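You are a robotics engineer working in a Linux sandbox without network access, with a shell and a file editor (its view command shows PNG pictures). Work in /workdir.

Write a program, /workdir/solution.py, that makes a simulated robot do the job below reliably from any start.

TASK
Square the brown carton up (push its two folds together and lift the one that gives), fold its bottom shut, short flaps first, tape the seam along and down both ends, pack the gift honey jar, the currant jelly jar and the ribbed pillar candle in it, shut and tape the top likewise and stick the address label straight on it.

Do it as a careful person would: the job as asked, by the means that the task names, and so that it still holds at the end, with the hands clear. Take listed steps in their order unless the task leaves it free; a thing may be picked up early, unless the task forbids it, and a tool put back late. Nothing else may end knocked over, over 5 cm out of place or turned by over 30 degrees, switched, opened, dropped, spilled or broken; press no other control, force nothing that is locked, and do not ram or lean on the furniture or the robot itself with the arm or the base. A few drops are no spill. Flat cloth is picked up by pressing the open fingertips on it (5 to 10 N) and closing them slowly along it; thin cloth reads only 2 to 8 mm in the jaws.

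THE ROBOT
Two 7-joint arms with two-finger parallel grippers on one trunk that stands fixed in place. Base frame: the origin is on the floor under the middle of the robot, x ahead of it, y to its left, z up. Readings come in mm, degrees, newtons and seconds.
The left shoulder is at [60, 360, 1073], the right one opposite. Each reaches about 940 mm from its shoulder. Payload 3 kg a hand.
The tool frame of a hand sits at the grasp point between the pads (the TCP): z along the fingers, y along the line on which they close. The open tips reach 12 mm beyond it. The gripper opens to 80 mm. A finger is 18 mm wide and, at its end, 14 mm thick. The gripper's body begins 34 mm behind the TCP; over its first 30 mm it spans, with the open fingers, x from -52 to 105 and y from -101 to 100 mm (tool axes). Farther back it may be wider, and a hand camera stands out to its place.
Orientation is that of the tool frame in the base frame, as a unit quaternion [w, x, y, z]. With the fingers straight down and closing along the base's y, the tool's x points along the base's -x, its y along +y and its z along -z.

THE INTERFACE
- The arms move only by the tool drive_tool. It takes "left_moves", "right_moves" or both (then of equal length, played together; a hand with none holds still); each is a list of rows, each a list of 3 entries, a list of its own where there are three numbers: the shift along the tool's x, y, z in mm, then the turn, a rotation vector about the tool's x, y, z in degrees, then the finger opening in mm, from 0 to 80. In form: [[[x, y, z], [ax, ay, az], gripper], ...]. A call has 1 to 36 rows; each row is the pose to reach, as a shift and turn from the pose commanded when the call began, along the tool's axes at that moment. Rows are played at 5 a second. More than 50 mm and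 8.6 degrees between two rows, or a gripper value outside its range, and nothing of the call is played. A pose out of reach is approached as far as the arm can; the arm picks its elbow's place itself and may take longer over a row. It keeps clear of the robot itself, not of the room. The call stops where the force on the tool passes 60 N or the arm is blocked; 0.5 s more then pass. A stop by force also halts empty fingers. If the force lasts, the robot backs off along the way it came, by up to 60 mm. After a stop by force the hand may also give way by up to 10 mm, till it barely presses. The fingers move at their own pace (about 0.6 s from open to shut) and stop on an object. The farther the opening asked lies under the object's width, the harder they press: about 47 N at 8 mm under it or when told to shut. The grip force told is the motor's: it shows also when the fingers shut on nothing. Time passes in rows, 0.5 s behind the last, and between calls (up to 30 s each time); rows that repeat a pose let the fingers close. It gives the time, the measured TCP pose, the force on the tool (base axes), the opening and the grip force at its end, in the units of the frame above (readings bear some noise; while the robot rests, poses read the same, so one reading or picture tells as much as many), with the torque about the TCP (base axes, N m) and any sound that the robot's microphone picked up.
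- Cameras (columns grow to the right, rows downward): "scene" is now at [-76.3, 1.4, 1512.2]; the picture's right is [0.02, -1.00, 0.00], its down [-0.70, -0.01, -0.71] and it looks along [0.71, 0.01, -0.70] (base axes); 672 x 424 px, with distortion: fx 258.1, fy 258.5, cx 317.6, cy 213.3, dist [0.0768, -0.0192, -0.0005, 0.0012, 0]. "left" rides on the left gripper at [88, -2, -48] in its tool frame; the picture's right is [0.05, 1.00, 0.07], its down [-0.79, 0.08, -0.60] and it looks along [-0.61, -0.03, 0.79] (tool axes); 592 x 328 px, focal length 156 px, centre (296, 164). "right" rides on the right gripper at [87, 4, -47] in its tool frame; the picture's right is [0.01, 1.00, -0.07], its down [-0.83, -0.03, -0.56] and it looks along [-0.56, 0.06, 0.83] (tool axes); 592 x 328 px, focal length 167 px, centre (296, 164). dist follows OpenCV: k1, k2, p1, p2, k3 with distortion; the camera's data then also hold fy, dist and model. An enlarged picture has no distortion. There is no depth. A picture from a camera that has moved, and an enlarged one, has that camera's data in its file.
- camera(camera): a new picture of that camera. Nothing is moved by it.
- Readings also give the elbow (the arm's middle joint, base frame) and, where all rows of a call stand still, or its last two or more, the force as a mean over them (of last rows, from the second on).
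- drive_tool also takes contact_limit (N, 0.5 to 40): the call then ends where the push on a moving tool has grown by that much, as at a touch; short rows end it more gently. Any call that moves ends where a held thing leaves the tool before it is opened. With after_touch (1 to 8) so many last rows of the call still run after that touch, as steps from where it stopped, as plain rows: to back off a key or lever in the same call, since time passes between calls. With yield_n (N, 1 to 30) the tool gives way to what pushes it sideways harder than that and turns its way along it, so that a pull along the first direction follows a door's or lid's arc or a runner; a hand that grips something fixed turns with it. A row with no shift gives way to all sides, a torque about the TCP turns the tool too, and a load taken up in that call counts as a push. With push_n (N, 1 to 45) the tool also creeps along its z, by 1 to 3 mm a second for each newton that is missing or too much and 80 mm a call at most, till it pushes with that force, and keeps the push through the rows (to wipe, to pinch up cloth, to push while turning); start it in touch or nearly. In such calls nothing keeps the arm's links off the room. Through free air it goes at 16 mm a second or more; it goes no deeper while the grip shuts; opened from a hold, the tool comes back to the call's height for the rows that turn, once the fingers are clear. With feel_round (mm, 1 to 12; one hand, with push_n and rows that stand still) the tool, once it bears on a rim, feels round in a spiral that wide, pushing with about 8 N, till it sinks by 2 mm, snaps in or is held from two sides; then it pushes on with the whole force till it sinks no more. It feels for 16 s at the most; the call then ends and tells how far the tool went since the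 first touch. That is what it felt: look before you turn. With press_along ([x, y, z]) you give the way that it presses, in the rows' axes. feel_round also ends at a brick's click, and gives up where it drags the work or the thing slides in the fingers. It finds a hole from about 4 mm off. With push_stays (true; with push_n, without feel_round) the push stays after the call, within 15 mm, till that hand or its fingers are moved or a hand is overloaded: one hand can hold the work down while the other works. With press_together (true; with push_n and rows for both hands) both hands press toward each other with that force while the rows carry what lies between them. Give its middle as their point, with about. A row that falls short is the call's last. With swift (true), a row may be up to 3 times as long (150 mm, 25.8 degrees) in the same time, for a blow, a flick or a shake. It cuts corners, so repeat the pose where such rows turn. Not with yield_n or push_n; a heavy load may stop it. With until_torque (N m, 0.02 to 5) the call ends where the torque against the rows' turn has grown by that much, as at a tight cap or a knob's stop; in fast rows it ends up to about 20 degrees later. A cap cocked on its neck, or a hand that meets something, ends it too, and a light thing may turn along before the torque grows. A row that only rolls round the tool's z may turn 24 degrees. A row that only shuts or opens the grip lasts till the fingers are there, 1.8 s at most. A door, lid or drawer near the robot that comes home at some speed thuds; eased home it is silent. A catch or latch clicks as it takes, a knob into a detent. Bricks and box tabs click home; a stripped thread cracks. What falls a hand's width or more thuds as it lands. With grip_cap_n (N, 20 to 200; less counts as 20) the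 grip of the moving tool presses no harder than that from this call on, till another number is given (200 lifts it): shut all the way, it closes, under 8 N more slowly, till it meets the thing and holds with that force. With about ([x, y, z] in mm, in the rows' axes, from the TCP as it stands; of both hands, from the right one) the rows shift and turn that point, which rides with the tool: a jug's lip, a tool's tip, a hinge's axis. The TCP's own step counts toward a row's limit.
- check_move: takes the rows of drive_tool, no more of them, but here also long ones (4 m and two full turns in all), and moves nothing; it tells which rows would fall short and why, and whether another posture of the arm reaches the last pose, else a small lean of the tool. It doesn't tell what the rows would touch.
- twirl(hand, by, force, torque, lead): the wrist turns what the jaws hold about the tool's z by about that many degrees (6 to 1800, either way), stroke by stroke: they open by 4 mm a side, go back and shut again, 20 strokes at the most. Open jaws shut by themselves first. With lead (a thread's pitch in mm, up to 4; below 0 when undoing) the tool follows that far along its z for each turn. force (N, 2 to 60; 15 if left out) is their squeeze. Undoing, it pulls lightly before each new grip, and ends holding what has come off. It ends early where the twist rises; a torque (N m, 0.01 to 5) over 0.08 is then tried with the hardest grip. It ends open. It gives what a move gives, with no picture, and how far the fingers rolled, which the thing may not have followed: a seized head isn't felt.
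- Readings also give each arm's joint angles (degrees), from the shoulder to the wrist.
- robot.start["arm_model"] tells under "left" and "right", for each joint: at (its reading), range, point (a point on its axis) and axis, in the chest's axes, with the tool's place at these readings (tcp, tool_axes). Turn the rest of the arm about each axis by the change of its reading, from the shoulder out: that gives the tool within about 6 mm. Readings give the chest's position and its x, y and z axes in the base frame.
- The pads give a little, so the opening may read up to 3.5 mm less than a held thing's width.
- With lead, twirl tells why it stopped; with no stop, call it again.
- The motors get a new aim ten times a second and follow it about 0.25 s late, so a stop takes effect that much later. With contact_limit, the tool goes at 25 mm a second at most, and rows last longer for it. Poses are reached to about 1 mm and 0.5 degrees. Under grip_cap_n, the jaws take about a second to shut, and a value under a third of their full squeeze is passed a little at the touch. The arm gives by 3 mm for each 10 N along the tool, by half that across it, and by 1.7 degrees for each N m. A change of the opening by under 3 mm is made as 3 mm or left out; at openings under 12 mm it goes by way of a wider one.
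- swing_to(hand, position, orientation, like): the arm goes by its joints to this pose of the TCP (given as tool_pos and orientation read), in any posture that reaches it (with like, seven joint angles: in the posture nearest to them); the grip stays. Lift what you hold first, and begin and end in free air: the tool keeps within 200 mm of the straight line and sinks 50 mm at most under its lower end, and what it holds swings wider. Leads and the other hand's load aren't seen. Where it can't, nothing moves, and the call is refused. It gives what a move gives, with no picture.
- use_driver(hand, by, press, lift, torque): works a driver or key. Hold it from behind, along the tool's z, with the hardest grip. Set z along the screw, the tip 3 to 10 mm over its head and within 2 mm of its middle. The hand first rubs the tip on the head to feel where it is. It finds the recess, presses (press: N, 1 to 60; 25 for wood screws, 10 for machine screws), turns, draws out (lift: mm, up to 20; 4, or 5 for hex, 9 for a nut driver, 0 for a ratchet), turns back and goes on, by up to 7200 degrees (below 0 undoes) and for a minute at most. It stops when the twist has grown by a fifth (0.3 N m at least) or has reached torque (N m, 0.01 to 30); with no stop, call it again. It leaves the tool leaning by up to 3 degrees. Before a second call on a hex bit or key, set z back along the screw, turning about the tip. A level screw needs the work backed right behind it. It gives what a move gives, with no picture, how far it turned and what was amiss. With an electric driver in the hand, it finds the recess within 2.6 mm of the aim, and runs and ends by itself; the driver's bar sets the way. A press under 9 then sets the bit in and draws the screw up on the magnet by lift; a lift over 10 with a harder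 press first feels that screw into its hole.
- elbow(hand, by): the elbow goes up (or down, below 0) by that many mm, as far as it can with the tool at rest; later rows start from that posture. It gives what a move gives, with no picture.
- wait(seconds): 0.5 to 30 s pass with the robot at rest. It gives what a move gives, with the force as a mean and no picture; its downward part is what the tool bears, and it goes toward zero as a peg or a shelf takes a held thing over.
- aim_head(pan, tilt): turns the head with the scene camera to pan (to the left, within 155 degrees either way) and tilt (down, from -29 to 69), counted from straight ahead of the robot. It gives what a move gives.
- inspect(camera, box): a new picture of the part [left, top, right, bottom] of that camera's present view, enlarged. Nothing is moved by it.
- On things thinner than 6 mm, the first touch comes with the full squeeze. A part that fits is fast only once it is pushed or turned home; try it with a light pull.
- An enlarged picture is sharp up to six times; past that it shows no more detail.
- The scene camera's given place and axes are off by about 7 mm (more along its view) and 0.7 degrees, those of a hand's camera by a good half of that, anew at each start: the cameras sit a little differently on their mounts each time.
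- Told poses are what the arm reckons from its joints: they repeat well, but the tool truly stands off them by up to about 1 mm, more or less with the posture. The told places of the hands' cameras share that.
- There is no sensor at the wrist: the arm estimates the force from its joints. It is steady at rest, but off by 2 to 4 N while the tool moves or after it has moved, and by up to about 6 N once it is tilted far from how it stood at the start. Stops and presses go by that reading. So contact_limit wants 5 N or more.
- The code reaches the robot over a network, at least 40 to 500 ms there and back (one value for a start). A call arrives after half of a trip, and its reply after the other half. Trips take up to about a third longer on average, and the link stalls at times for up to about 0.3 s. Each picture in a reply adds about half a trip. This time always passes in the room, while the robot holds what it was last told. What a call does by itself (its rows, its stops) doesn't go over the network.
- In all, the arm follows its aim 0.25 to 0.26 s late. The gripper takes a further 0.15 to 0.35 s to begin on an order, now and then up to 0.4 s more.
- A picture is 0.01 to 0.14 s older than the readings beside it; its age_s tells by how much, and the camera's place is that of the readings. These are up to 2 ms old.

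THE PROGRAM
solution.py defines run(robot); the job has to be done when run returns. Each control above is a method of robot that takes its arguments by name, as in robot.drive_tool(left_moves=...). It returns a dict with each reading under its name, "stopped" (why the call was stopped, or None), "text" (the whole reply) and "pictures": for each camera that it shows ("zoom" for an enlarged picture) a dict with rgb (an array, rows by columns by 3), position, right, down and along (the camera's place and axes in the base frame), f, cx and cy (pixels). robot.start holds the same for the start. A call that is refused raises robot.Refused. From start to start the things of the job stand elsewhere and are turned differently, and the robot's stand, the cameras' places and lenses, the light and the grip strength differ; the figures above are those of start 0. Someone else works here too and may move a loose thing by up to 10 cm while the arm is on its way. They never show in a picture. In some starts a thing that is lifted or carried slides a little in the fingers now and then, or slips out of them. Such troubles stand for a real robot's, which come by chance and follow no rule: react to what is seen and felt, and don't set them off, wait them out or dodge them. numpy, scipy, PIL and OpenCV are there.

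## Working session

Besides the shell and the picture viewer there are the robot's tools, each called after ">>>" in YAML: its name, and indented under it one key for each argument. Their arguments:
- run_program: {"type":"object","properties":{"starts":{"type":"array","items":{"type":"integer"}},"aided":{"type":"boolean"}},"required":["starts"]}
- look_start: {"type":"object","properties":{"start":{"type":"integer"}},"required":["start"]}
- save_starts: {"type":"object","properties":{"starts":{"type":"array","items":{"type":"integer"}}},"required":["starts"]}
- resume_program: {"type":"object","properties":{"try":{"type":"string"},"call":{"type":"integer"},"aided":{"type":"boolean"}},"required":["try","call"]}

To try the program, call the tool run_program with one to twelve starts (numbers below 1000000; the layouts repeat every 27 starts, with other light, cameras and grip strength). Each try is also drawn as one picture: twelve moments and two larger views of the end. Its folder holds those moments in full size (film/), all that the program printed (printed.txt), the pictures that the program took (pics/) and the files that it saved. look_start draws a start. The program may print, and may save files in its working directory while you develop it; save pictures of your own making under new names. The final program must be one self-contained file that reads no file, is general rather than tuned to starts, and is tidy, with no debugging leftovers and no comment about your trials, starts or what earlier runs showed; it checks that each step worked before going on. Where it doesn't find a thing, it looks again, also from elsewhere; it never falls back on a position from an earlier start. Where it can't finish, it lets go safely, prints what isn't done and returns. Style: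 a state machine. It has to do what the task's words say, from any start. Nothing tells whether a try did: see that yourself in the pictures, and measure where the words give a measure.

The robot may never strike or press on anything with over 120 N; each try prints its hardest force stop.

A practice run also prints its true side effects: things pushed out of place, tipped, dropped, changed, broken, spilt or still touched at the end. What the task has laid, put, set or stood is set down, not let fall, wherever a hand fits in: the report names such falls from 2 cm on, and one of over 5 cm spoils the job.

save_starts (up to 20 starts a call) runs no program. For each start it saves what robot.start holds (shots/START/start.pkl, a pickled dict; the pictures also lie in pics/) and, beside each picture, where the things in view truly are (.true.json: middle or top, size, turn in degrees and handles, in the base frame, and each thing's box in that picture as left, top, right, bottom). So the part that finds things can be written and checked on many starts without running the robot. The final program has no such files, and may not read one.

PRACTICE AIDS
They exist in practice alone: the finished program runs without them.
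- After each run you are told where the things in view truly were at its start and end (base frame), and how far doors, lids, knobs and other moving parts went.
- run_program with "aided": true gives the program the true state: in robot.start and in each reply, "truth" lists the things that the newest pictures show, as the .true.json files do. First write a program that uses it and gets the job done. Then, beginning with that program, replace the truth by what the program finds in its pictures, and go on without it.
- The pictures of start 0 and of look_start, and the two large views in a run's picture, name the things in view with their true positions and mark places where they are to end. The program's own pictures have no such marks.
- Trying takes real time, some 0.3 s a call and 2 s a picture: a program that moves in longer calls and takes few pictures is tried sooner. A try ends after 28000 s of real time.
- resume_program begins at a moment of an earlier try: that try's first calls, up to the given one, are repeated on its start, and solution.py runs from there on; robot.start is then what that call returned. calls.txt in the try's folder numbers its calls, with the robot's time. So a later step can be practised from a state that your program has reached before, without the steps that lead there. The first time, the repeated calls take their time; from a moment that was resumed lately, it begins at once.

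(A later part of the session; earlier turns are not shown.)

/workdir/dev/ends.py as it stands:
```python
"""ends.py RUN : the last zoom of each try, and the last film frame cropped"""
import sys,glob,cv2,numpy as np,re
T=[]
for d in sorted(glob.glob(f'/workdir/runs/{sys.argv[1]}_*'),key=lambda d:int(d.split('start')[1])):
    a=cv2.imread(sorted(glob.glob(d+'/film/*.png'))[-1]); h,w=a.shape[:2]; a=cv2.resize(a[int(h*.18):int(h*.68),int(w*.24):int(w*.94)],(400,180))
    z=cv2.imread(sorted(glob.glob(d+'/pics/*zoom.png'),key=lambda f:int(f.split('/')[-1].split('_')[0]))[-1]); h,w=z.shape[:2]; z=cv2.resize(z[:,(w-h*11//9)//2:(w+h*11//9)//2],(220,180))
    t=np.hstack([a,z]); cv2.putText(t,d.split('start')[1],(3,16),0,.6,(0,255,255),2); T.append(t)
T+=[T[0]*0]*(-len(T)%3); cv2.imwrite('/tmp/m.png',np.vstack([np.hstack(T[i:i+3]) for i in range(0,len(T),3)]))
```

>>> run_program:
  starts: [124850,213853,427453,790425,465742,133421,705945,292365,248523,72638,161748,254553]

```text
start 124850: the program ran to its end; ended at 1241 s after 589 calls; force stops 0; side effects: none; picture: runs/140_start124850/film.png
truly, at the start (base frame, mm): brown carton middle [696.0, -253.0, 751.0], turned -98.0 degrees; gift honey jar middle [735.0, -83.0, 784.0], turned 71.0 degrees; brown carton inside top [654.0, -247.0, 833.0], turned -98.0 degrees; currant jelly jar middle [754.0, 133.0, 784.0], turned 48.0 degrees; ribbed pillar candle middle [701.0, 3.0, 779.0], turned 50.0 degrees; address label middle [849.0, 11.0, 825.0], turned -117.0 degrees; parcel string ball middle [737.0, 223.0, 779.0], turned -70.0 degrees; brown carton back bottom flap middle [585.0, -399.0, 761.0], turned to 0.0 degrees (shut 90.0, open 0.0); brown carton right bottom flap middle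 [584.0, -429.0, 754.0], turned to -0.0 degrees (shut 90.0, open 0.0); brown carton back wall middle [673.0, -411.0, 761.0], turned to 178.0 degrees (shut 90.0, open 0.0); brown carton front bottom flap middle [608.0, -240.0, 751.0], turned to 0.0 degrees (shut 90.0, open 0.0); brown carton left bottom flap middle [616.0, -211.0, 758.0], turned to 0.0 degrees (shut 90.0, open 0.0); brown carton left wall middle [700.0, -223.0, 758.0], turned to 2.0 degrees (shut 90.0, open 0.0); brown carton back top flap middle [761.0, -424.0, 761.0], turned to 0.0 degrees (shut 90.0, open 0.0); brown carton left top flap middle [784.0, -236.0, 758.0], turned to 0.0 degrees (shut 90.0, open 0.0); label feeder middle [872.0, -1.0, 787.0], turned -117.0 degrees
truly, at the end (base frame, mm): brown carton middle [713.0, -77.0, 799.0], turned -30.0 degrees; gift honey jar middle [711.0, -180.0, 791.0], turned 112.0 degrees; brown carton inside top [672.0, -148.0, 757.0], turned -30.0 degrees; currant jelly jar middle [629.0, -134.0, 791.0], turned 44.0 degrees; ribbed pillar candle middle [693.0, -114.0, 783.0], turned 48.0 degrees; address label middle [687.0, -111.0, 849.0], turned -120.0 degrees
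truly, parts that move: brown carton back bottom flap turns from 90 (shut) to 0 (open) degrees: 0 at the start, -5.3 to 90.3 on the way, 90 at the end; brown carton right bottom flap turns from 90 (shut) to 0 (open) degrees: -0 at the start, -0 to 112 on the way, 89.7 at the end; brown carton back wall turns from 90 (shut) to 0 (open) degrees: 178 at the start, 45 to 178 on the way, 91.4 at the end; brown carton front bottom flap turns from 90 (shut) to 0 (open) degrees: 0 at the start, -134.7 to 90.3 on the way, 90 at the end; brown carton left bottom flap turns from 90 (shut) to 0 (open) degrees: 0 at the start, -0.8 to 113 on the way, 89.7 at the end; brown carton left wall turns from 90 (shut) to 0 (open) degrees: 2 at the start, 2 to 135 on the way, 88.6 at the end; brown carton back top flap turns from 90 (shut) to 0 (open) degrees: 0 at the start, -133.4 to 90.3 on the way, 90.1 at the end; brown carton left top flap turns from 90 (shut) to 0 (open) degrees: 0 at the start, -41.1 to 101 on the way, 89.9 at the end
The parcel is ready.

start 213853: the program ran to its end; ended at 1599 s after 733 calls; force stops 0; side effects: none; picture: runs/140_start213853/film.png
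truly, at the start (base frame, mm): brown carton middle [724.0, -316.0, 740.0], turned -97.0 degrees; gift honey jar middle [698.0, 105.0, 773.0], turned 61.0 degrees; brown carton inside top [683.0, -311.0, 821.0], turned -97.0 degrees; currant jelly jar middle [591.0, 45.0, 773.0], turned -144.0 degrees; ribbed pillar candle middle [569.0, -91.0, 768.0], turned -152.0 degrees; address label middle [782.0, -66.0, 813.0], turned -80.0 degrees; brown carton back bottom flap middle [616.0, -464.0, 749.0], turned to 0.0 degrees (shut 90.0, open 0.0); brown carton right bottom flap middle [616.0, -494.0, 742.0], turned to -0.0 degrees (shut 90.0, open 0.0); brown carton front bottom flap middle [636.0, -305.0, 740.0], turned to 0.0 degrees (shut 90.0, open 0.0); brown carton left bottom flap middle [644.0, -276.0, 746.0], turned to 0.0 degrees (shut 90.0, open 0.0); brown carton back wall middle [704.0, -475.0, 749.0], turned to 178.0 degrees (shut 90.0, open 0.0); brown carton left wall middle [728.0, -286.0, 746.0], turned to 2.0 degrees (shut 90.0, open 0.0); parcel string ball middle [845.0, 239.0, 768.0], turned -94.0 degrees; label feeder middle [808.0, -62.0, 775.0], turned -80.0 degrees; brown carton back top flap middle [793.0, -486.0, 749.0], turned to 0.0 degrees (shut 90.0, open 0.0); brown carton left top flap middle [812.0, -297.0, 746.0], turned to 0.0 degrees (shut 90.0, open 0.0)
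truly, at the end (base frame, mm): brown carton middle [671.0, -191.0, 788.0], turned -29.0 degrees; gift honey jar middle [672.0, -291.0, 780.0], turned -126.0 degrees; brown carton inside top [631.0, -262.0, 746.0], turned -29.0 degrees; currant jelly jar middle [588.0, -248.0, 780.0], turned -147.0 degrees; ribbed pillar candle middle [651.0, -230.0, 771.0], turned -154.0 degrees; address label middle [649.0, -229.0, 838.0], turned -119.0 degrees
truly, parts that move: brown carton back bottom flap turns from 90 (shut) to 0 (open) degrees: 0 at the start, -7 to 90.3 on the way, 90 at the end; brown carton right bottom flap turns from 90 (shut) to 0 (open) degrees: -0 at the start, -0 to 118.3 on the way, 89.7 at the end; brown carton front bottom flap turns from 90 (shut) to 0 (open) degrees: 0 at the start, -131.8 to 90.3 on the way, 90 at the end; brown carton left bottom flap turns from 90 (shut) to 0 (open) degrees: 0 at the start, 0 to 114 on the way, 89.7 at the end; brown carton back wall turns from 90 (shut) to 0 (open) degrees: 178 at the start, 45 to 178 on the way, 91.5 at the end; brown carton left wall turns from 90 (shut) to 0 (open) degrees: 2 at the start, 2 to 135 on the way, 88.5 at the end; brown carton back top flap turns from 90 (shut) to 0 (open) degrees: 0 at the start, -131.4 to 90.3 on the way, 90.1 at the end; brown carton left top flap turns from 90 (shut) to 0 (open) degrees: 0 at the start, -40.5 to 101 on the way, 89.9 at the end
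Trouble in fetch_gun: stopped in row 11 (right hand): the held thing left the tool; the commanded pose is now the measured one
Trouble in pack: a hand met something in its way
The parcel is ready.

start 427453: the program ran to its end; ended at 1592 s after 670 calls; force stops 0; side effects: none; picture: runs/140_start427453/film.png
truly, at the start (base frame, mm): gift honey jar middle [879.0, 53.0, 783.0], turned -95.0 degrees; brown carton inside top [694.0, -212.0, 832.0], turned -116.0 degrees; currant jelly jar middle [790.0, 118.0, 783.0], turned 24.0 degrees; ribbed pillar candle middle [643.0, 31.0, 778.0], turned 88.0 degrees; address label middle [853.0, -46.0, 823.0], turned -97.0 degrees; parcel string ball middle [777.0, 263.0, 778.0], turned -141.0 degrees; brown carton back bottom flap middle [582.0, -335.0, 759.0], turned to 0.0 degrees (shut 90.0, open 0.0); brown carton right bottom flap middle [572.0, -364.0, 753.0], turned to -0.0 degrees (shut 90.0, open 0.0); brown carton front bottom flap middle [652.0, -191.0, 750.0], turned to 0.0 degrees (shut 90.0, open 0.0); brown carton back wall middle [661.0, -374.0, 759.0], turned to 178.0 degrees (shut 90.0, open 0.0); brown carton left bottom flap middle [669.0, -166.0, 757.0], turned to 0.0 degrees (shut 90.0, open 0.0); brown carton left wall middle [745.0, -204.0, 757.0], turned to 2.0 degrees (shut 90.0, open 0.0)
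truly, at the end (base frame, mm): brown carton middle [696.0, -110.0, 798.0], turned -29.0 degrees; gift honey jar middle [612.0, -165.0, 790.0], turned -5.0 degrees; brown carton inside top [656.0, -181.0, 756.0], turned -29.0 degrees; currant jelly jar middle [695.0, -208.0, 790.0], turned -157.0 degrees; ribbed pillar candle middle [676.0, -146.0, 782.0], turned -90.0 degrees; address label middle [671.0, -146.0, 848.0], turned -119.0 degrees
truly, parts that move: brown carton back bottom flap turns from 90 (shut) to 0 (open) degrees: 0 at the start, -5.8 to 90.3 on the way, 90 at the end; brown carton right bottom flap turns from 90 (shut) to 0 (open) degrees: -0 at the start, -0 to 120.2 on the way, 89.7 at the end; brown carton front bottom flap turns from 90 (shut) to 0 (open) degrees: 0 at the start, -132.6 to 90.3 on the way, 90 at the end; brown carton back wall turns from 90 (shut) to 0 (open) degrees: 178 at the start, 45 to 178 on the way, 91.3 at the end; brown carton left bottom flap turns from 90 (shut) to 0 (open) degrees: 0 at the start, -0.1 to 114.7 on the way, 89.7 at the end; brown carton left wall turns from 90 (shut) to 0 (open) degrees: 2 at the start, 2 to 135 on the way, 88.7 at the end; brown carton left top flap turns from 90 (shut) to 0 (open) degrees: 0 at the start, -40.9 to 101 on the way, 89.9 at the end; brown carton front top flap turns from 90 (shut) to 0 (open) degrees: 0 at the start, -99.8 to 90.3 on the way, 90.2 at the end
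The parcel is ready.

start 790425: the program ran to its end; ended at 1280 s after 589 calls; force stops 0; side effects: none; picture: runs/140_start790425/film.png
truly, at the start (base frame, mm): gift honey jar middle [677.0, 147.0, 778.0], turned 37.0 degrees; brown carton inside top [730.0, -211.0, 826.0], turned -96.0 degrees; currant jelly jar middle [652.0, -59.0, 778.0], turned 50.0 degrees; ribbed pillar candle middle [758.0, 200.0, 773.0], turned -77.0 degrees; address label middle [835.0, 16.0, 818.0], turned -85.0 degrees; brown carton back bottom flap middle [666.0, -365.0, 754.0], turned to 0.0 degrees (shut 90.0, open 0.0); brown carton front bottom flap middle [684.0, -206.0, 745.0], turned to 0.0 degrees (shut 90.0, open 0.0); brown carton right bottom flap middle [667.0, -395.0, 747.0], turned to -0.0 degrees (shut 90.0, open 0.0); brown carton left bottom flap middle [691.0, -176.0, 751.0], turned to 0.0 degrees (shut 90.0, open 0.0); brown carton back wall middle [755.0, -374.0, 754.0], turned to 178.0 degrees (shut 90.0, open 0.0); parcel string ball middle [819.0, 265.0, 773.0], turned -55.0 degrees; brown carton left wall middle [775.0, -185.0, 751.0], turned to 2.0 degrees (shut 90.0, open 0.0); brown carton back top flap middle [843.0, -384.0, 754.0], turned to 0.0 degrees (shut 90.0, open 0.0); brown carton left top flap middle [860.0, -194.0, 751.0], turned to 0.0 degrees (shut 90.0, open 0.0)
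truly, at the end (base frame, mm): brown carton middle [724.0, -99.0, 793.0], turned -29.0 degrees; gift honey jar middle [643.0, -156.0, 785.0], turned 35.0 degrees; brown carton inside top [684.0, -170.0, 751.0], turned -29.0 degrees; currant jelly jar middle [723.0, -203.0, 785.0], turned 48.0 degrees; ribbed pillar candle middle [703.0, -138.0, 776.0], turned -78.0 degrees; address label middle [698.0, -134.0, 843.0], turned -120.0 degrees
truly, parts that move: brown carton back bottom flap turns from 90 (shut) to 0 (open) degrees: 0 at the start, -4.4 to 90.3 on the way, 90 at the end; brown carton front bottom flap turns from 90 (shut) to 0 (open) degrees: 0 at the start, -134.4 to 90.3 on the way, 90 at the end; brown carton right bottom flap turns from 90 (shut) to 0 (open) degrees: -0 at the start, -0 to 112.2 on the way, 89.7 at the end; brown carton left bottom flap turns from 90 (shut) to 0 (open) degrees: 0 at the start, -0.4 to 115.4 on the way, 89.7 at the end; brown carton back wall turns from 90 (shut) to 0 (open) degrees: 178 at the start, 45 to 178 on the way, 91.8 at the end; brown carton left wall turns from 90 (shut) to 0 (open) degrees: 2 at the start, 2 to 135 on the way, 88.2 at the end; brown carton back top flap turns from 90 (shut) to 0 (open) degrees: 0 at the start, -134.9 to 90.3 on the way, 90.1 at the end; brown carton left top flap turns from 90 (shut) to 0 (open) degrees: 0 at the start, -40.8 to 101 on the way, 89.9 at the end
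The parcel is ready.

start 465742: the program ran to its end; ended at 1407 s after 618 calls; force stops 0; side effects: none; picture: runs/140_start465742/film.png
truly, at the start (base frame, mm): brown carton middle [751.0, -224.0, 734.0], turned -84.0 degrees; gift honey jar middle [690.0, 101.0, 767.0], turned 62.0 degrees; brown carton inside top [709.0, -229.0, 816.0], turned -84.0 degrees; currant jelly jar middle [613.0, 121.0, 767.0], turned 20.0 degrees; ribbed pillar candle middle [641.0, -17.0, 762.0], turned 103.0 degrees; address label middle [803.0, 31.0, 808.0], turned -90.0 degrees; parcel string ball middle [812.0, 302.0, 762.0], turned -83.0 degrees; brown carton back bottom flap middle [681.0, -393.0, 744.0], turned to 0.0 degrees (shut 90.0, open 0.0); brown carton front bottom flap middle [663.0, -234.0, 734.0], turned to 0.0 degrees (shut 90.0, open 0.0); brown carton left bottom flap middle [663.0, -204.0, 741.0], turned to 0.0 degrees (shut 90.0, open 0.0); label feeder middle [829.0, 31.0, 770.0], turned -90.0 degrees; brown carton back wall middle [769.0, -383.0, 744.0], turned to 178.0 degrees (shut 90.0, open 0.0); brown carton left wall middle [748.0, -194.0, 741.0], turned to 2.0 degrees (shut 90.0, open 0.0); brown carton left top flap middle [832.0, -185.0, 741.0], turned to 0.0 degrees (shut 90.0, open 0.0); brown carton back top flap middle [857.0, -373.0, 744.0], turned to 0.0 degrees (shut 90.0, open 0.0); brown carton front top flap middle [839.0, -214.0, 734.0], turned to 0.0 degrees (shut 90.0, open 0.0)
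truly, at the end (base frame, mm): brown carton middle [728.0, -78.0, 782.0], turned -30.0 degrees; gift honey jar middle [730.0, -182.0, 774.0], turned 150.0 degrees; brown carton inside top [687.0, -149.0, 740.0], turned -30.0 degrees; currant jelly jar middle [645.0, -132.0, 774.0], turned 18.0 degrees; ribbed pillar candle middle [710.0, -119.0, 766.0], turned 100.0 degrees; address label middle [702.0, -114.0, 832.0], turned -119.0 degrees
truly, parts that move: brown carton back bottom flap turns from 90 (shut) to 0 (open) degrees: 0 at the start, -3.9 to 90.3 on the way, 90 at the end; brown carton front bottom flap turns from 90 (shut) to 0 (open) degrees: 0 at the start, -134.7 to 90.3 on the way, 90 at the end; brown carton left bottom flap turns from 90 (shut) to 0 (open) degrees: 0 at the start, -0.5 to 116 on the way, 89.7 at the end; brown carton back wall turns from 90 (shut) to 0 (open) degrees: 178 at the start, 45 to 178 on the way, 91.4 at the end; brown carton left wall turns from 90 (shut) to 0 (open) degrees: 2 at the start, 2 to 135 on the way, 88.6 at the end; brown carton left top flap turns from 90 (shut) to 0 (open) degrees: 0 at the start, -42.4 to 101 on the way, 89.9 at the end; brown carton back top flap turns from 90 (shut) to 0 (open) degrees: 0 at the start, -130.9 to 90.3 on the way, 90.1 at the end; brown carton front top flap turns from 90 (shut) to 0 (open) degrees: 0 at the start, -100.8 to 90.3 on the way, 90.2 at the end
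Trouble in clear_way: the jelly jar is not in the jaws
The parcel is ready.

start 133421: the program ran to its end; ended at 1338 s after 626 calls; force stops 0; side effects: none; picture: runs/140_start133421/film.png
truly, at the start (base frame, mm): brown carton middle [738.0, -308.0, 733.0], turned -87.0 degrees; gift honey jar middle [664.0, -61.0, 766.0], turned 17.0 degrees; brown carton inside top [696.0, -310.0, 815.0], turned -87.0 degrees; currant jelly jar middle [886.0, 61.0, 766.0], turned -82.0 degrees; ribbed pillar candle middle [720.0, 119.0, 761.0], turned 103.0 degrees; address label middle [851.0, -83.0, 807.0], turned -108.0 degrees; brown carton left bottom flap middle [652.0, -283.0, 740.0], turned to 0.0 degrees (shut 90.0, open 0.0); brown carton front bottom flap middle [650.0, -313.0, 733.0], turned to 0.0 degrees (shut 90.0, open 0.0); parcel string ball middle [821.0, 262.0, 761.0], turned -94.0 degrees; brown carton left wall middle [736.0, -278.0, 740.0], turned to 2.0 degrees (shut 90.0, open 0.0); brown carton back bottom flap middle [659.0, -472.0, 743.0], turned to 0.0 degrees (shut 90.0, open 0.0); brown carton right bottom flap middle [664.0, -502.0, 736.0], turned to -0.0 degrees (shut 90.0, open 0.0)
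truly, at the end (base frame, mm): brown carton middle [712.0, -119.0, 781.0], turned -31.0 degrees; gift honey jar middle [706.0, -220.0, 773.0], turned -166.0 degrees; brown carton inside top [670.0, -189.0, 739.0], turned -31.0 degrees; currant jelly jar middle [628.0, -175.0, 773.0], turned -174.0 degrees; ribbed pillar candle middle [691.0, -159.0, 765.0], turned -80.0 degrees; address label middle [684.0, -153.0, 831.0], turned -121.0 degrees
truly, parts that move: brown carton left bottom flap turns from 90 (shut) to 0 (open) degrees: 0 at the start, -0.3 to 115.8 on the way, 89.7 at the end; brown carton front bottom flap turns from 90 (shut) to 0 (open) degrees: 0 at the start, -135.2 to 90.3 on the way, 90 at the end; brown carton left wall turns from 90 (shut) to 0 (open) degrees: 2 at the start, 2 to 135 on the way, 88.2 at the end; brown carton back bottom flap turns from 90 (shut) to 0 (open) degrees: 0 at the start, -6.6 to 90.3 on the way, 90 at the end; brown carton right bottom flap turns from 90 (shut) to 0 (open) degrees: -0 at the start, -0 to 117.1 on the way, 89.7 at the end; brown carton back wall turns from 90 (shut) to 0 (open) degrees: 178 at the start, 45 to 178 on the way, 91.8 at the end; brown carton back top flap turns from 90 (shut) to 0 (open) degrees: 0 at the start, -132.5 to 90.3 on the way, 90.1 at the end; brown carton front top flap turns from 90 (shut) to 0 (open) degrees: 0 at the start, -99.5 to 90.3 on the way, 90.2 at the end
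The parcel is ready.

start 705945: the program ran to its end; ended at 1423 s after 618 calls; force stops 0; side effects: none; picture: runs/140_start705945/film.png
truly, at the start (base frame, mm): brown carton middle [680.0, -236.0, 741.0], turned -79.0 degrees; gift honey jar middle [690.0, -37.0, 774.0], turned 170.0 degrees; brown carton inside top [639.0, -245.0, 823.0], turned -79.0 degrees; currant jelly jar middle [639.0, 101.0, 774.0], turned -45.0 degrees; ribbed pillar candle middle [598.0, 13.0, 769.0], turned 45.0 degrees; address label middle [861.0, -31.0, 815.0], turned -98.0 degrees; brown carton back bottom flap middle [625.0, -411.0, 751.0], turned to 0.0 degrees (shut 90.0, open 0.0); parcel string ball middle [786.0, 276.0, 770.0], turned -72.0 degrees; brown carton back wall middle [712.0, -393.0, 751.0], turned to 178.0 degrees (shut 90.0, open 0.0); brown carton front bottom flap middle [593.0, -254.0, 741.0], turned to 0.0 degrees (shut 90.0, open 0.0); brown carton left bottom flap middle [591.0, -224.0, 748.0], turned to 0.0 degrees (shut 90.0, open 0.0); brown carton left wall middle [674.0, -207.0, 748.0], turned to 2.0 degrees (shut 90.0, open 0.0); brown carton back top flap middle [799.0, -375.0, 751.0], turned to 0.0 degrees (shut 90.0, open 0.0); label feeder middle [887.0, -35.0, 777.0], turned -98.0 degrees; brown carton front top flap middle [767.0, -219.0, 741.0], turned to 0.0 degrees (shut 90.0, open 0.0); brown carton left top flap middle [757.0, -190.0, 748.0], turned to 0.0 degrees (shut 90.0, open 0.0)
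truly, at the end (base frame, mm): brown carton middle [711.0, -83.0, 789.0], turned -30.0 degrees; gift honey jar middle [627.0, -140.0, 782.0], turned 168.0 degrees; brown carton inside top [670.0, -154.0, 747.0], turned -30.0 degrees; currant jelly jar middle [710.0, -185.0, 782.0], turned -48.0 degrees; ribbed pillar candle middle [693.0, -121.0, 773.0], turned -136.0 degrees; address label middle [687.0, -119.0, 840.0], turned -121.0 degrees
truly, parts that move: brown carton back bottom flap turns from 90 (shut) to 0 (open) degrees: 0 at the start, -5.8 to 90.3 on the way, 90 at the end; brown carton back wall turns from 90 (shut) to 0 (open) degrees: 178 at the start, 45 to 178 on the way, 91.7 at the end; brown carton front bottom flap turns from 90 (shut) to 0 (open) degrees: 0 at the start, -131.1 to 90.3 on the way, 90 at the end; brown carton left bottom flap turns from 90 (shut) to 0 (open) degrees: 0 at the start, -0.5 to 116.1 on the way, 89.7 at the end; brown carton left wall turns from 90 (shut) to 0 (open) degrees: 2 at the start, 2 to 135 on the way, 88.3 at the end; brown carton back top flap turns from 90 (shut) to 0 (open) degrees: 0 at the start, -131.9 to 90.3 on the way, 90.1 at the end; brown carton front top flap turns from 90 (shut) to 0 (open) degrees: 0 at the start, -100.3 to 90.3 on the way, 90.2 at the end; brown carton left top flap turns from 90 (shut) to 0 (open) degrees: 0 at the start, -41.2 to 101 on the way, 89.9 at the end
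The parcel is ready.

start 292365: the program ran to its end; ended at 1391 s after 583 calls; force stops 0; side effects: none; picture: runs/140_start292365/film.png
truly, at the start (base frame, mm): gift honey jar middle [807.0, 313.0, 765.0], turned -30.0 degrees; brown carton inside top [646.0, -42.0, 814.0], turned -86.0 degrees; currant jelly jar middle [709.0, 159.0, 765.0], turned -72.0 degrees; ribbed pillar candle middle [638.0, 315.0, 760.0], turned -141.0 degrees; address label middle [903.0, 125.0, 805.0], turned -94.0 degrees; brown carton back bottom flap middle [611.0, -205.0, 741.0], turned to 0.0 degrees (shut 90.0, open 0.0); brown carton front bottom flap middle [599.0, -45.0, 732.0], turned to 0.0 degrees (shut 90.0, open 0.0); brown carton right bottom flap middle [617.0, -235.0, 735.0], turned to -0.0 degrees (shut 90.0, open 0.0); brown carton back wall middle [699.0, -198.0, 741.0], turned to 178.0 degrees (shut 90.0, open 0.0); brown carton left bottom flap middle [601.0, -15.0, 739.0], turned to 0.0 degrees (shut 90.0, open 0.0); brown carton left wall middle [686.0, -9.0, 739.0], turned to 2.0 degrees (shut 90.0, open 0.0); brown carton back top flap middle [788.0, -192.0, 741.0], turned to 0.0 degrees (shut 90.0, open 0.0); brown carton front top flap middle [776.0, -32.0, 732.0], turned to 0.0 degrees (shut 90.0, open 0.0); brown carton left top flap middle [770.0, -3.0, 739.0], turned to 0.0 degrees (shut 90.0, open 0.0); parcel string ball middle [789.0, 449.0, 760.0], turned -117.0 degrees
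truly, at the end (base frame, mm): brown carton middle [737.0, -78.0, 780.0], turned -29.0 degrees; gift honey jar middle [734.0, -180.0, 772.0], turned 148.0 degrees; brown carton inside top [698.0, -150.0, 738.0], turned -29.0 degrees; currant jelly jar middle [655.0, -137.0, 772.0], turned -73.0 degrees; ribbed pillar candle middle [717.0, -117.0, 764.0], turned -142.0 degrees; address label middle [711.0, -114.0, 830.0], turned -119.0 degrees
truly, parts that move: brown carton back bottom flap turns from 90 (shut) to 0 (open) degrees: 0 at the start, -3.4 to 90.3 on the way, 90 at the end; brown carton front bottom flap turns from 90 (shut) to 0 (open) degrees: 0 at the start, -135.4 to 90.3 on the way, 90 at the end; brown carton right bottom flap turns from 90 (shut) to 0 (open) degrees: -0 at the start, -0 to 112.8 on the way, 89.7 at the end; brown carton back wall turns from 90 (shut) to 0 (open) degrees: 178 at the start, 45 to 178 on the way, 91.5 at the end; brown carton left bottom flap turns from 90 (shut) to 0 (open) degrees: 0 at the start, -0.6 to 115.3 on the way, 89.7 at the end; brown carton left wall turns from 90 (shut) to 0 (open) degrees: 2 at the start, 2 to 135 on the way, 88.5 at the end; brown carton back top flap turns from 90 (shut) to 0 (open) degrees: 0 at the start, -135.3 to 90.3 on the way, 90.1 at the end; brown carton front top flap turns from 90 (shut) to 0 (open) degrees: 0 at the start, -95.3 to 90.3 on the way, 90.2 at the end
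The parcel is ready.

start 248523: the program ran to its end; ended at 1248 s after 559 calls; force stops 0; side effects: none; picture: runs/140_start248523/film.png
truly, at the start (base frame, mm): gift honey jar middle [637.0, 263.0, 771.0], turned 73.0 degrees; brown carton inside top [605.0, -113.0, 820.0], turned -91.0 degrees; currant jelly jar middle [774.0, 178.0, 771.0], turned 115.0 degrees; ribbed pillar candle middle [675.0, 74.0, 766.0], turned 143.0 degrees; address label middle [853.0, 103.0, 811.0], turned -93.0 degrees; brown carton back wall middle [644.0, -274.0, 748.0], turned to 178.0 degrees (shut 90.0, open 0.0); brown carton back bottom flap middle [556.0, -272.0, 748.0], turned to 0.0 degrees (shut 90.0, open 0.0); brown carton back top flap middle [733.0, -276.0, 748.0], turned to 0.0 degrees (shut 90.0, open 0.0); brown carton left wall middle [648.0, -84.0, 745.0], turned to 2.0 degrees (shut 90.0, open 0.0); brown carton front bottom flap middle [558.0, -113.0, 738.0], turned to 0.0 degrees (shut 90.0, open 0.0); brown carton front top flap middle [736.0, -116.0, 738.0], turned to 0.0 degrees (shut 90.0, open 0.0); brown carton left bottom flap middle [563.0, -82.0, 745.0], turned to 0.0 degrees (shut 90.0, open 0.0); brown carton left top flap middle [733.0, -86.0, 745.0], turned to 0.0 degrees (shut 90.0, open 0.0); red tape gun middle [715.0, -551.0, 765.0], turned 26.0 degrees; parcel string ball middle [806.0, 387.0, 766.0], turned -64.0 degrees; carton leaflet middle [1036.0, -286.0, 869.0], turned -84.0 degrees
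truly, at the end (base frame, mm): brown carton middle [728.0, -80.0, 786.0], turned -28.0 degrees; gift honey jar middle [725.0, -188.0, 778.0], turned -111.0 degrees; brown carton inside top [690.0, -153.0, 744.0], turned -28.0 degrees; currant jelly jar middle [646.0, -141.0, 778.0], turned 112.0 degrees; ribbed pillar candle middle [708.0, -125.0, 770.0], turned 142.0 degrees; address label middle [704.0, -117.0, 836.0], turned -118.0 degrees
truly, parts that move: brown carton back wall turns from 90 (shut) to 0 (open) degrees: 178 at the start, 45 to 178 on the way, 91.5 at the end; brown carton back bottom flap turns from 90 (shut) to 0 (open) degrees: 0 at the start, -3.8 to 90.3 on the way, 90 at the end; brown carton back top flap turns from 90 (shut) to 0 (open) degrees: 0 at the start, -133.9 to 90.3 on the way, 90.1 at the end; brown carton left wall turns from 90 (shut) to 0 (open) degrees: 2 at the start, 2 to 135 on the way, 88.5 at the end; brown carton front bottom flap turns from 90 (shut) to 0 (open) degrees: 0 at the start, -133.4 to 90.3 on the way, 90 at the end; brown carton front top flap turns from 90 (shut) to 0 (open) degrees: 0 at the start, -99.1 to 90.3 on the way, 90.2 at the end; brown carton left bottom flap turns from 90 (shut) to 0 (open) degrees: 0 at the start, -1.1 to 112 on the way, 89.7 at the end; brown carton left top flap turns from 90 (shut) to 0 (open) degrees: 0 at the start, -42.7 to 101 on the way, 89.9 at the end
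Trouble in turn_over: stopped in row 14 (right hand): the held thing left the tool; the commanded pose is now the measured one
The parcel is ready.

start 72638: the program ran to its end; ended at 1388 s after 615 calls; force stops 0; side effects: none; picture: runs/140_start72638/film.png
truly, at the start (base frame, mm): gift honey jar middle [812.0, 178.0, 784.0], turned 29.0 degrees; brown carton inside top [691.0, -146.0, 832.0], turned -109.0 degrees; currant jelly jar middle [626.0, 36.0, 784.0], turned -145.0 degrees; ribbed pillar candle middle [718.0, 15.0, 779.0], turned 138.0 degrees; address label middle [864.0, 39.0, 824.0], turned -96.0 degrees; brown carton back bottom flap middle [594.0, -281.0, 760.0], turned to 0.0 degrees (shut 90.0, open 0.0); brown carton right bottom flap middle [587.0, -311.0, 753.0], turned to -0.0 degrees (shut 90.0, open 0.0); brown carton back wall middle [678.0, -310.0, 760.0], turned to 178.0 degrees (shut 90.0, open 0.0); brown carton front bottom flap middle [646.0, -130.0, 750.0], turned to 0.0 degrees (shut 90.0, open 0.0); brown carton back top flap middle [761.0, -340.0, 760.0], turned to 0.0 degrees (shut 90.0, open 0.0); brown carton left bottom flap middle [660.0, -103.0, 757.0], turned to 0.0 degrees (shut 90.0, open 0.0); parcel string ball middle [877.0, 343.0, 779.0], turned -80.0 degrees; brown carton left wall middle [740.0, -131.0, 757.0], turned to 2.0 degrees (shut 90.0, open 0.0); brown carton front top flap middle [814.0, -189.0, 750.0], turned to 0.0 degrees (shut 90.0, open 0.0); label feeder middle [889.0, 37.0, 786.0], turned -96.0 degrees; brown carton left top flap middle [820.0, -159.0, 757.0], turned to 0.0 degrees (shut 90.0, open 0.0)
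truly, at the end (base frame, mm): brown carton middle [719.0, -84.0, 799.0], turned -29.0 degrees; gift honey jar middle [639.0, -143.0, 791.0], turned 26.0 degrees; brown carton inside top [679.0, -156.0, 757.0], turned -29.0 degrees; currant jelly jar middle [720.0, -185.0, 791.0], turned 34.0 degrees; ribbed pillar candle middle [699.0, -125.0, 782.0], turned 180.0 degrees; address label middle [694.0, -120.0, 849.0], turned -119.0 degrees
truly, parts that move: brown carton back bottom flap turns from 90 (shut) to 0 (open) degrees: 0 at the start, -4.9 to 90.3 on the way, 90 at the end; brown carton right bottom flap turns from 90 (shut) to 0 (open) degrees: -0 at the start, -0 to 113.3 on the way, 89.7 at the end; brown carton back wall turns from 90 (shut) to 0 (open) degrees: 178 at the start, 45 to 178 on the way, 91.5 at the end; brown carton front bottom flap turns from 90 (shut) to 0 (open) degrees: 0 at the start, -133.4 to 90.3 on the way, 90 at the end; brown carton back top flap turns from 90 (shut) to 0 (open) degrees: 0 at the start, -132.7 to 90.3 on the way, 90.1 at the end; brown carton left bottom flap turns from 90 (shut) to 0 (open) degrees: 0 at the start, -0.4 to 113.7 on the way, 89.7 at the end; brown carton left wall turns from 90 (shut) to 0 (open) degrees: 2 at the start, 2 to 135 on the way, 88.5 at the end; brown carton front top flap turns from 90 (shut) to 0 (open) degrees: 0 at the start, -96.8 to 90.3 on the way, 90.2 at the end
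The parcel is ready.

start 161748: the program ran to its end; ended at 1277 s after 543 calls; force stops 0; side effects: none; picture: runs/140_start161748/film.png
truly, at the start (base frame, mm): brown carton middle [665.0, -23.0, 740.0], turned -82.0 degrees; gift honey jar middle [597.0, 284.0, 774.0], turned -7.0 degrees; brown carton inside top [623.0, -29.0, 822.0], turned -82.0 degrees; currant jelly jar middle [688.0, 265.0, 774.0], turned 118.0 degrees; ribbed pillar candle middle [762.0, 195.0, 769.0], turned -109.0 degrees; address label middle [863.0, 104.0, 814.0], turned -89.0 degrees; brown carton back bottom flap middle [600.0, -194.0, 750.0], turned to 0.0 degrees (shut 90.0, open 0.0); brown carton back wall middle [688.0, -181.0, 750.0], turned to 178.0 degrees (shut 90.0, open 0.0); brown carton front bottom flap middle [577.0, -36.0, 740.0], turned to 0.0 degrees (shut 90.0, open 0.0); brown carton left bottom flap middle [576.0, -5.0, 747.0], turned to 0.0 degrees (shut 90.0, open 0.0); brown carton back top flap middle [775.0, -168.0, 750.0], turned to 0.0 degrees (shut 90.0, open 0.0); brown carton left wall middle [660.0, 7.0, 747.0], turned to 2.0 degrees (shut 90.0, open 0.0); parcel string ball middle [775.0, 404.0, 769.0], turned -121.0 degrees; brown carton front top flap middle [753.0, -10.0, 740.0], turned to 0.0 degrees (shut 90.0, open 0.0); brown carton left top flap middle [744.0, 19.0, 747.0], turned to 0.0 degrees (shut 90.0, open 0.0)
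truly, at the end (base frame, mm): brown carton middle [708.0, -82.0, 789.0], turned -29.0 degrees; gift honey jar middle [706.0, -183.0, 781.0], turned 172.0 degrees; brown carton inside top [668.0, -153.0, 746.0], turned -29.0 degrees; currant jelly jar middle [625.0, -138.0, 781.0], turned 117.0 degrees; ribbed pillar candle middle [687.0, -120.0, 772.0], turned -108.0 degrees; address label middle [682.0, -118.0, 839.0], turned -119.0 degrees
truly, parts that move: brown carton back bottom flap turns from 90 (shut) to 0 (open) degrees: 0 at the start, -5.8 to 90.3 on the way, 90 at the end; brown carton back wall turns from 90 (shut) to 0 (open) degrees: 178 at the start, 45 to 178 on the way, 91.3 at the end; brown carton front bottom flap turns from 90 (shut) to 0 (open) degrees: 0 at the start, -133.5 to 90.3 on the way, 90 at the end; brown carton left bottom flap turns from 90 (shut) to 0 (open) degrees: 0 at the start, -0.1 to 90 on the way, 89.7 at the end; brown carton back top flap turns from 90 (shut) to 0 (open) degrees: 0 at the start, -129.6 to 90.3 on the way, 90.1 at the end; brown carton left wall turns from 90 (shut) to 0 (open) degrees: 2 at the start, 2 to 135 on the way, 88.7 at the end; brown carton front top flap turns from 90 (shut) to 0 (open) degrees: 0 at the start, -96.7 to 90.3 on the way, 90.2 at the end; brown carton left top flap turns from 90 (shut) to 0 (open) degrees: 0 at the start, -40.6 to 101 on the way, 89.9 at the end
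Trouble in fold_short: a hand met something in its way
The parcel is ready.

start 254553: the program ran to its end; ended at 1381 s after 655 calls; force stops 0; side effects: none; picture: runs/140_start254553/film.png
truly, at the start (base frame, mm): gift honey jar middle [647.0, -104.0, 776.0], turned 111.0 degrees; brown carton inside top [617.0, -266.0, 824.0], turned -84.0 degrees; currant jelly jar middle [735.0, 127.0, 776.0], turned -146.0 degrees; ribbed pillar candle middle [731.0, -111.0, 771.0], turned 93.0 degrees; address label middle [877.0, -29.0, 816.0], turned -68.0 degrees; brown carton left bottom flap middle [571.0, -240.0, 749.0], turned to 0.0 degrees (shut 90.0, open 0.0); brown carton front bottom flap middle [570.0, -270.0, 743.0], turned to 0.0 degrees (shut 90.0, open 0.0); brown carton back bottom flap middle [586.0, -429.0, 752.0], turned to 0.0 degrees (shut 90.0, open 0.0); brown carton left wall middle [656.0, -231.0, 749.0], turned to 2.0 degrees (shut 90.0, open 0.0); brown carton back wall middle [674.0, -421.0, 752.0], turned to 178.0 degrees (shut 90.0, open 0.0); parcel string ball middle [898.0, 224.0, 771.0], turned -59.0 degrees; brown carton left top flap middle [740.0, -223.0, 749.0], turned to 0.0 degrees (shut 90.0, open 0.0); label feeder middle [901.0, -19.0, 778.0], turned -68.0 degrees; brown carton front top flap middle [747.0, -253.0, 743.0], turned to 0.0 degrees (shut 90.0, open 0.0)
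truly, at the end (base frame, mm): brown carton middle [689.0, -171.0, 791.0], turned -29.0 degrees; gift honey jar middle [692.0, -274.0, 783.0], turned 110.0 degrees; brown carton inside top [649.0, -243.0, 749.0], turned -29.0 degrees; currant jelly jar middle [606.0, -230.0, 783.0], turned -146.0 degrees; ribbed pillar candle middle [671.0, -213.0, 774.0], turned 96.0 degrees; address label middle [672.0, -211.0, 841.0], turned -119.0 degrees
truly, parts that move: brown carton left bottom flap turns from 90 (shut) to 0 (open) degrees: 0 at the start, -0.1 to 117 on the way, 89.7 at the end; brown carton front bottom flap turns from 90 (shut) to 0 (open) degrees: 0 at the start, -131.9 to 90.3 on the way, 90 at the end; brown carton back bottom flap turns from 90 (shut) to 0 (open) degrees: 0 at the start, -6.2 to 90.3 on the way, 90 at the end; brown carton left wall turns from 90 (shut) to 0 (open) degrees: 2 at the start, 2 to 135 on the way, 88.5 at the end; brown carton back wall turns from 90 (shut) to 0 (open) degrees: 178 at the start, 45 to 178 on the way, 91.5 at the end; brown carton left top flap turns from 90 (shut) to 0 (open) degrees: 0 at the start, -40.8 to 101 on the way, 89.9 at the end; brown carton front top flap turns from 90 (shut) to 0 (open) degrees: 0 at the start, -99.4 to 90.3 on the way, 90.2 at the end; brown carton back top flap turns from 90 (shut) to 0 (open) degrees: 0 at the start, -131.2 to 90.3 on the way, 90.1 at the end
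Trouble in clear_way: stopped in row 4 (left hand): the held thing left the tool; the commanded pose is now the measured one
The parcel is ready.
```

```bash
cd /workdir/dev; md5sum ../solution.py; python ends.py 140; ls -la /tmp/m.png
```

```text
e531363c1f922fba7b7ce9084b38ef57  ../solution.py
-rw-r--r-- 1 agent agent 1889679 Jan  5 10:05 /tmp/m.png
```

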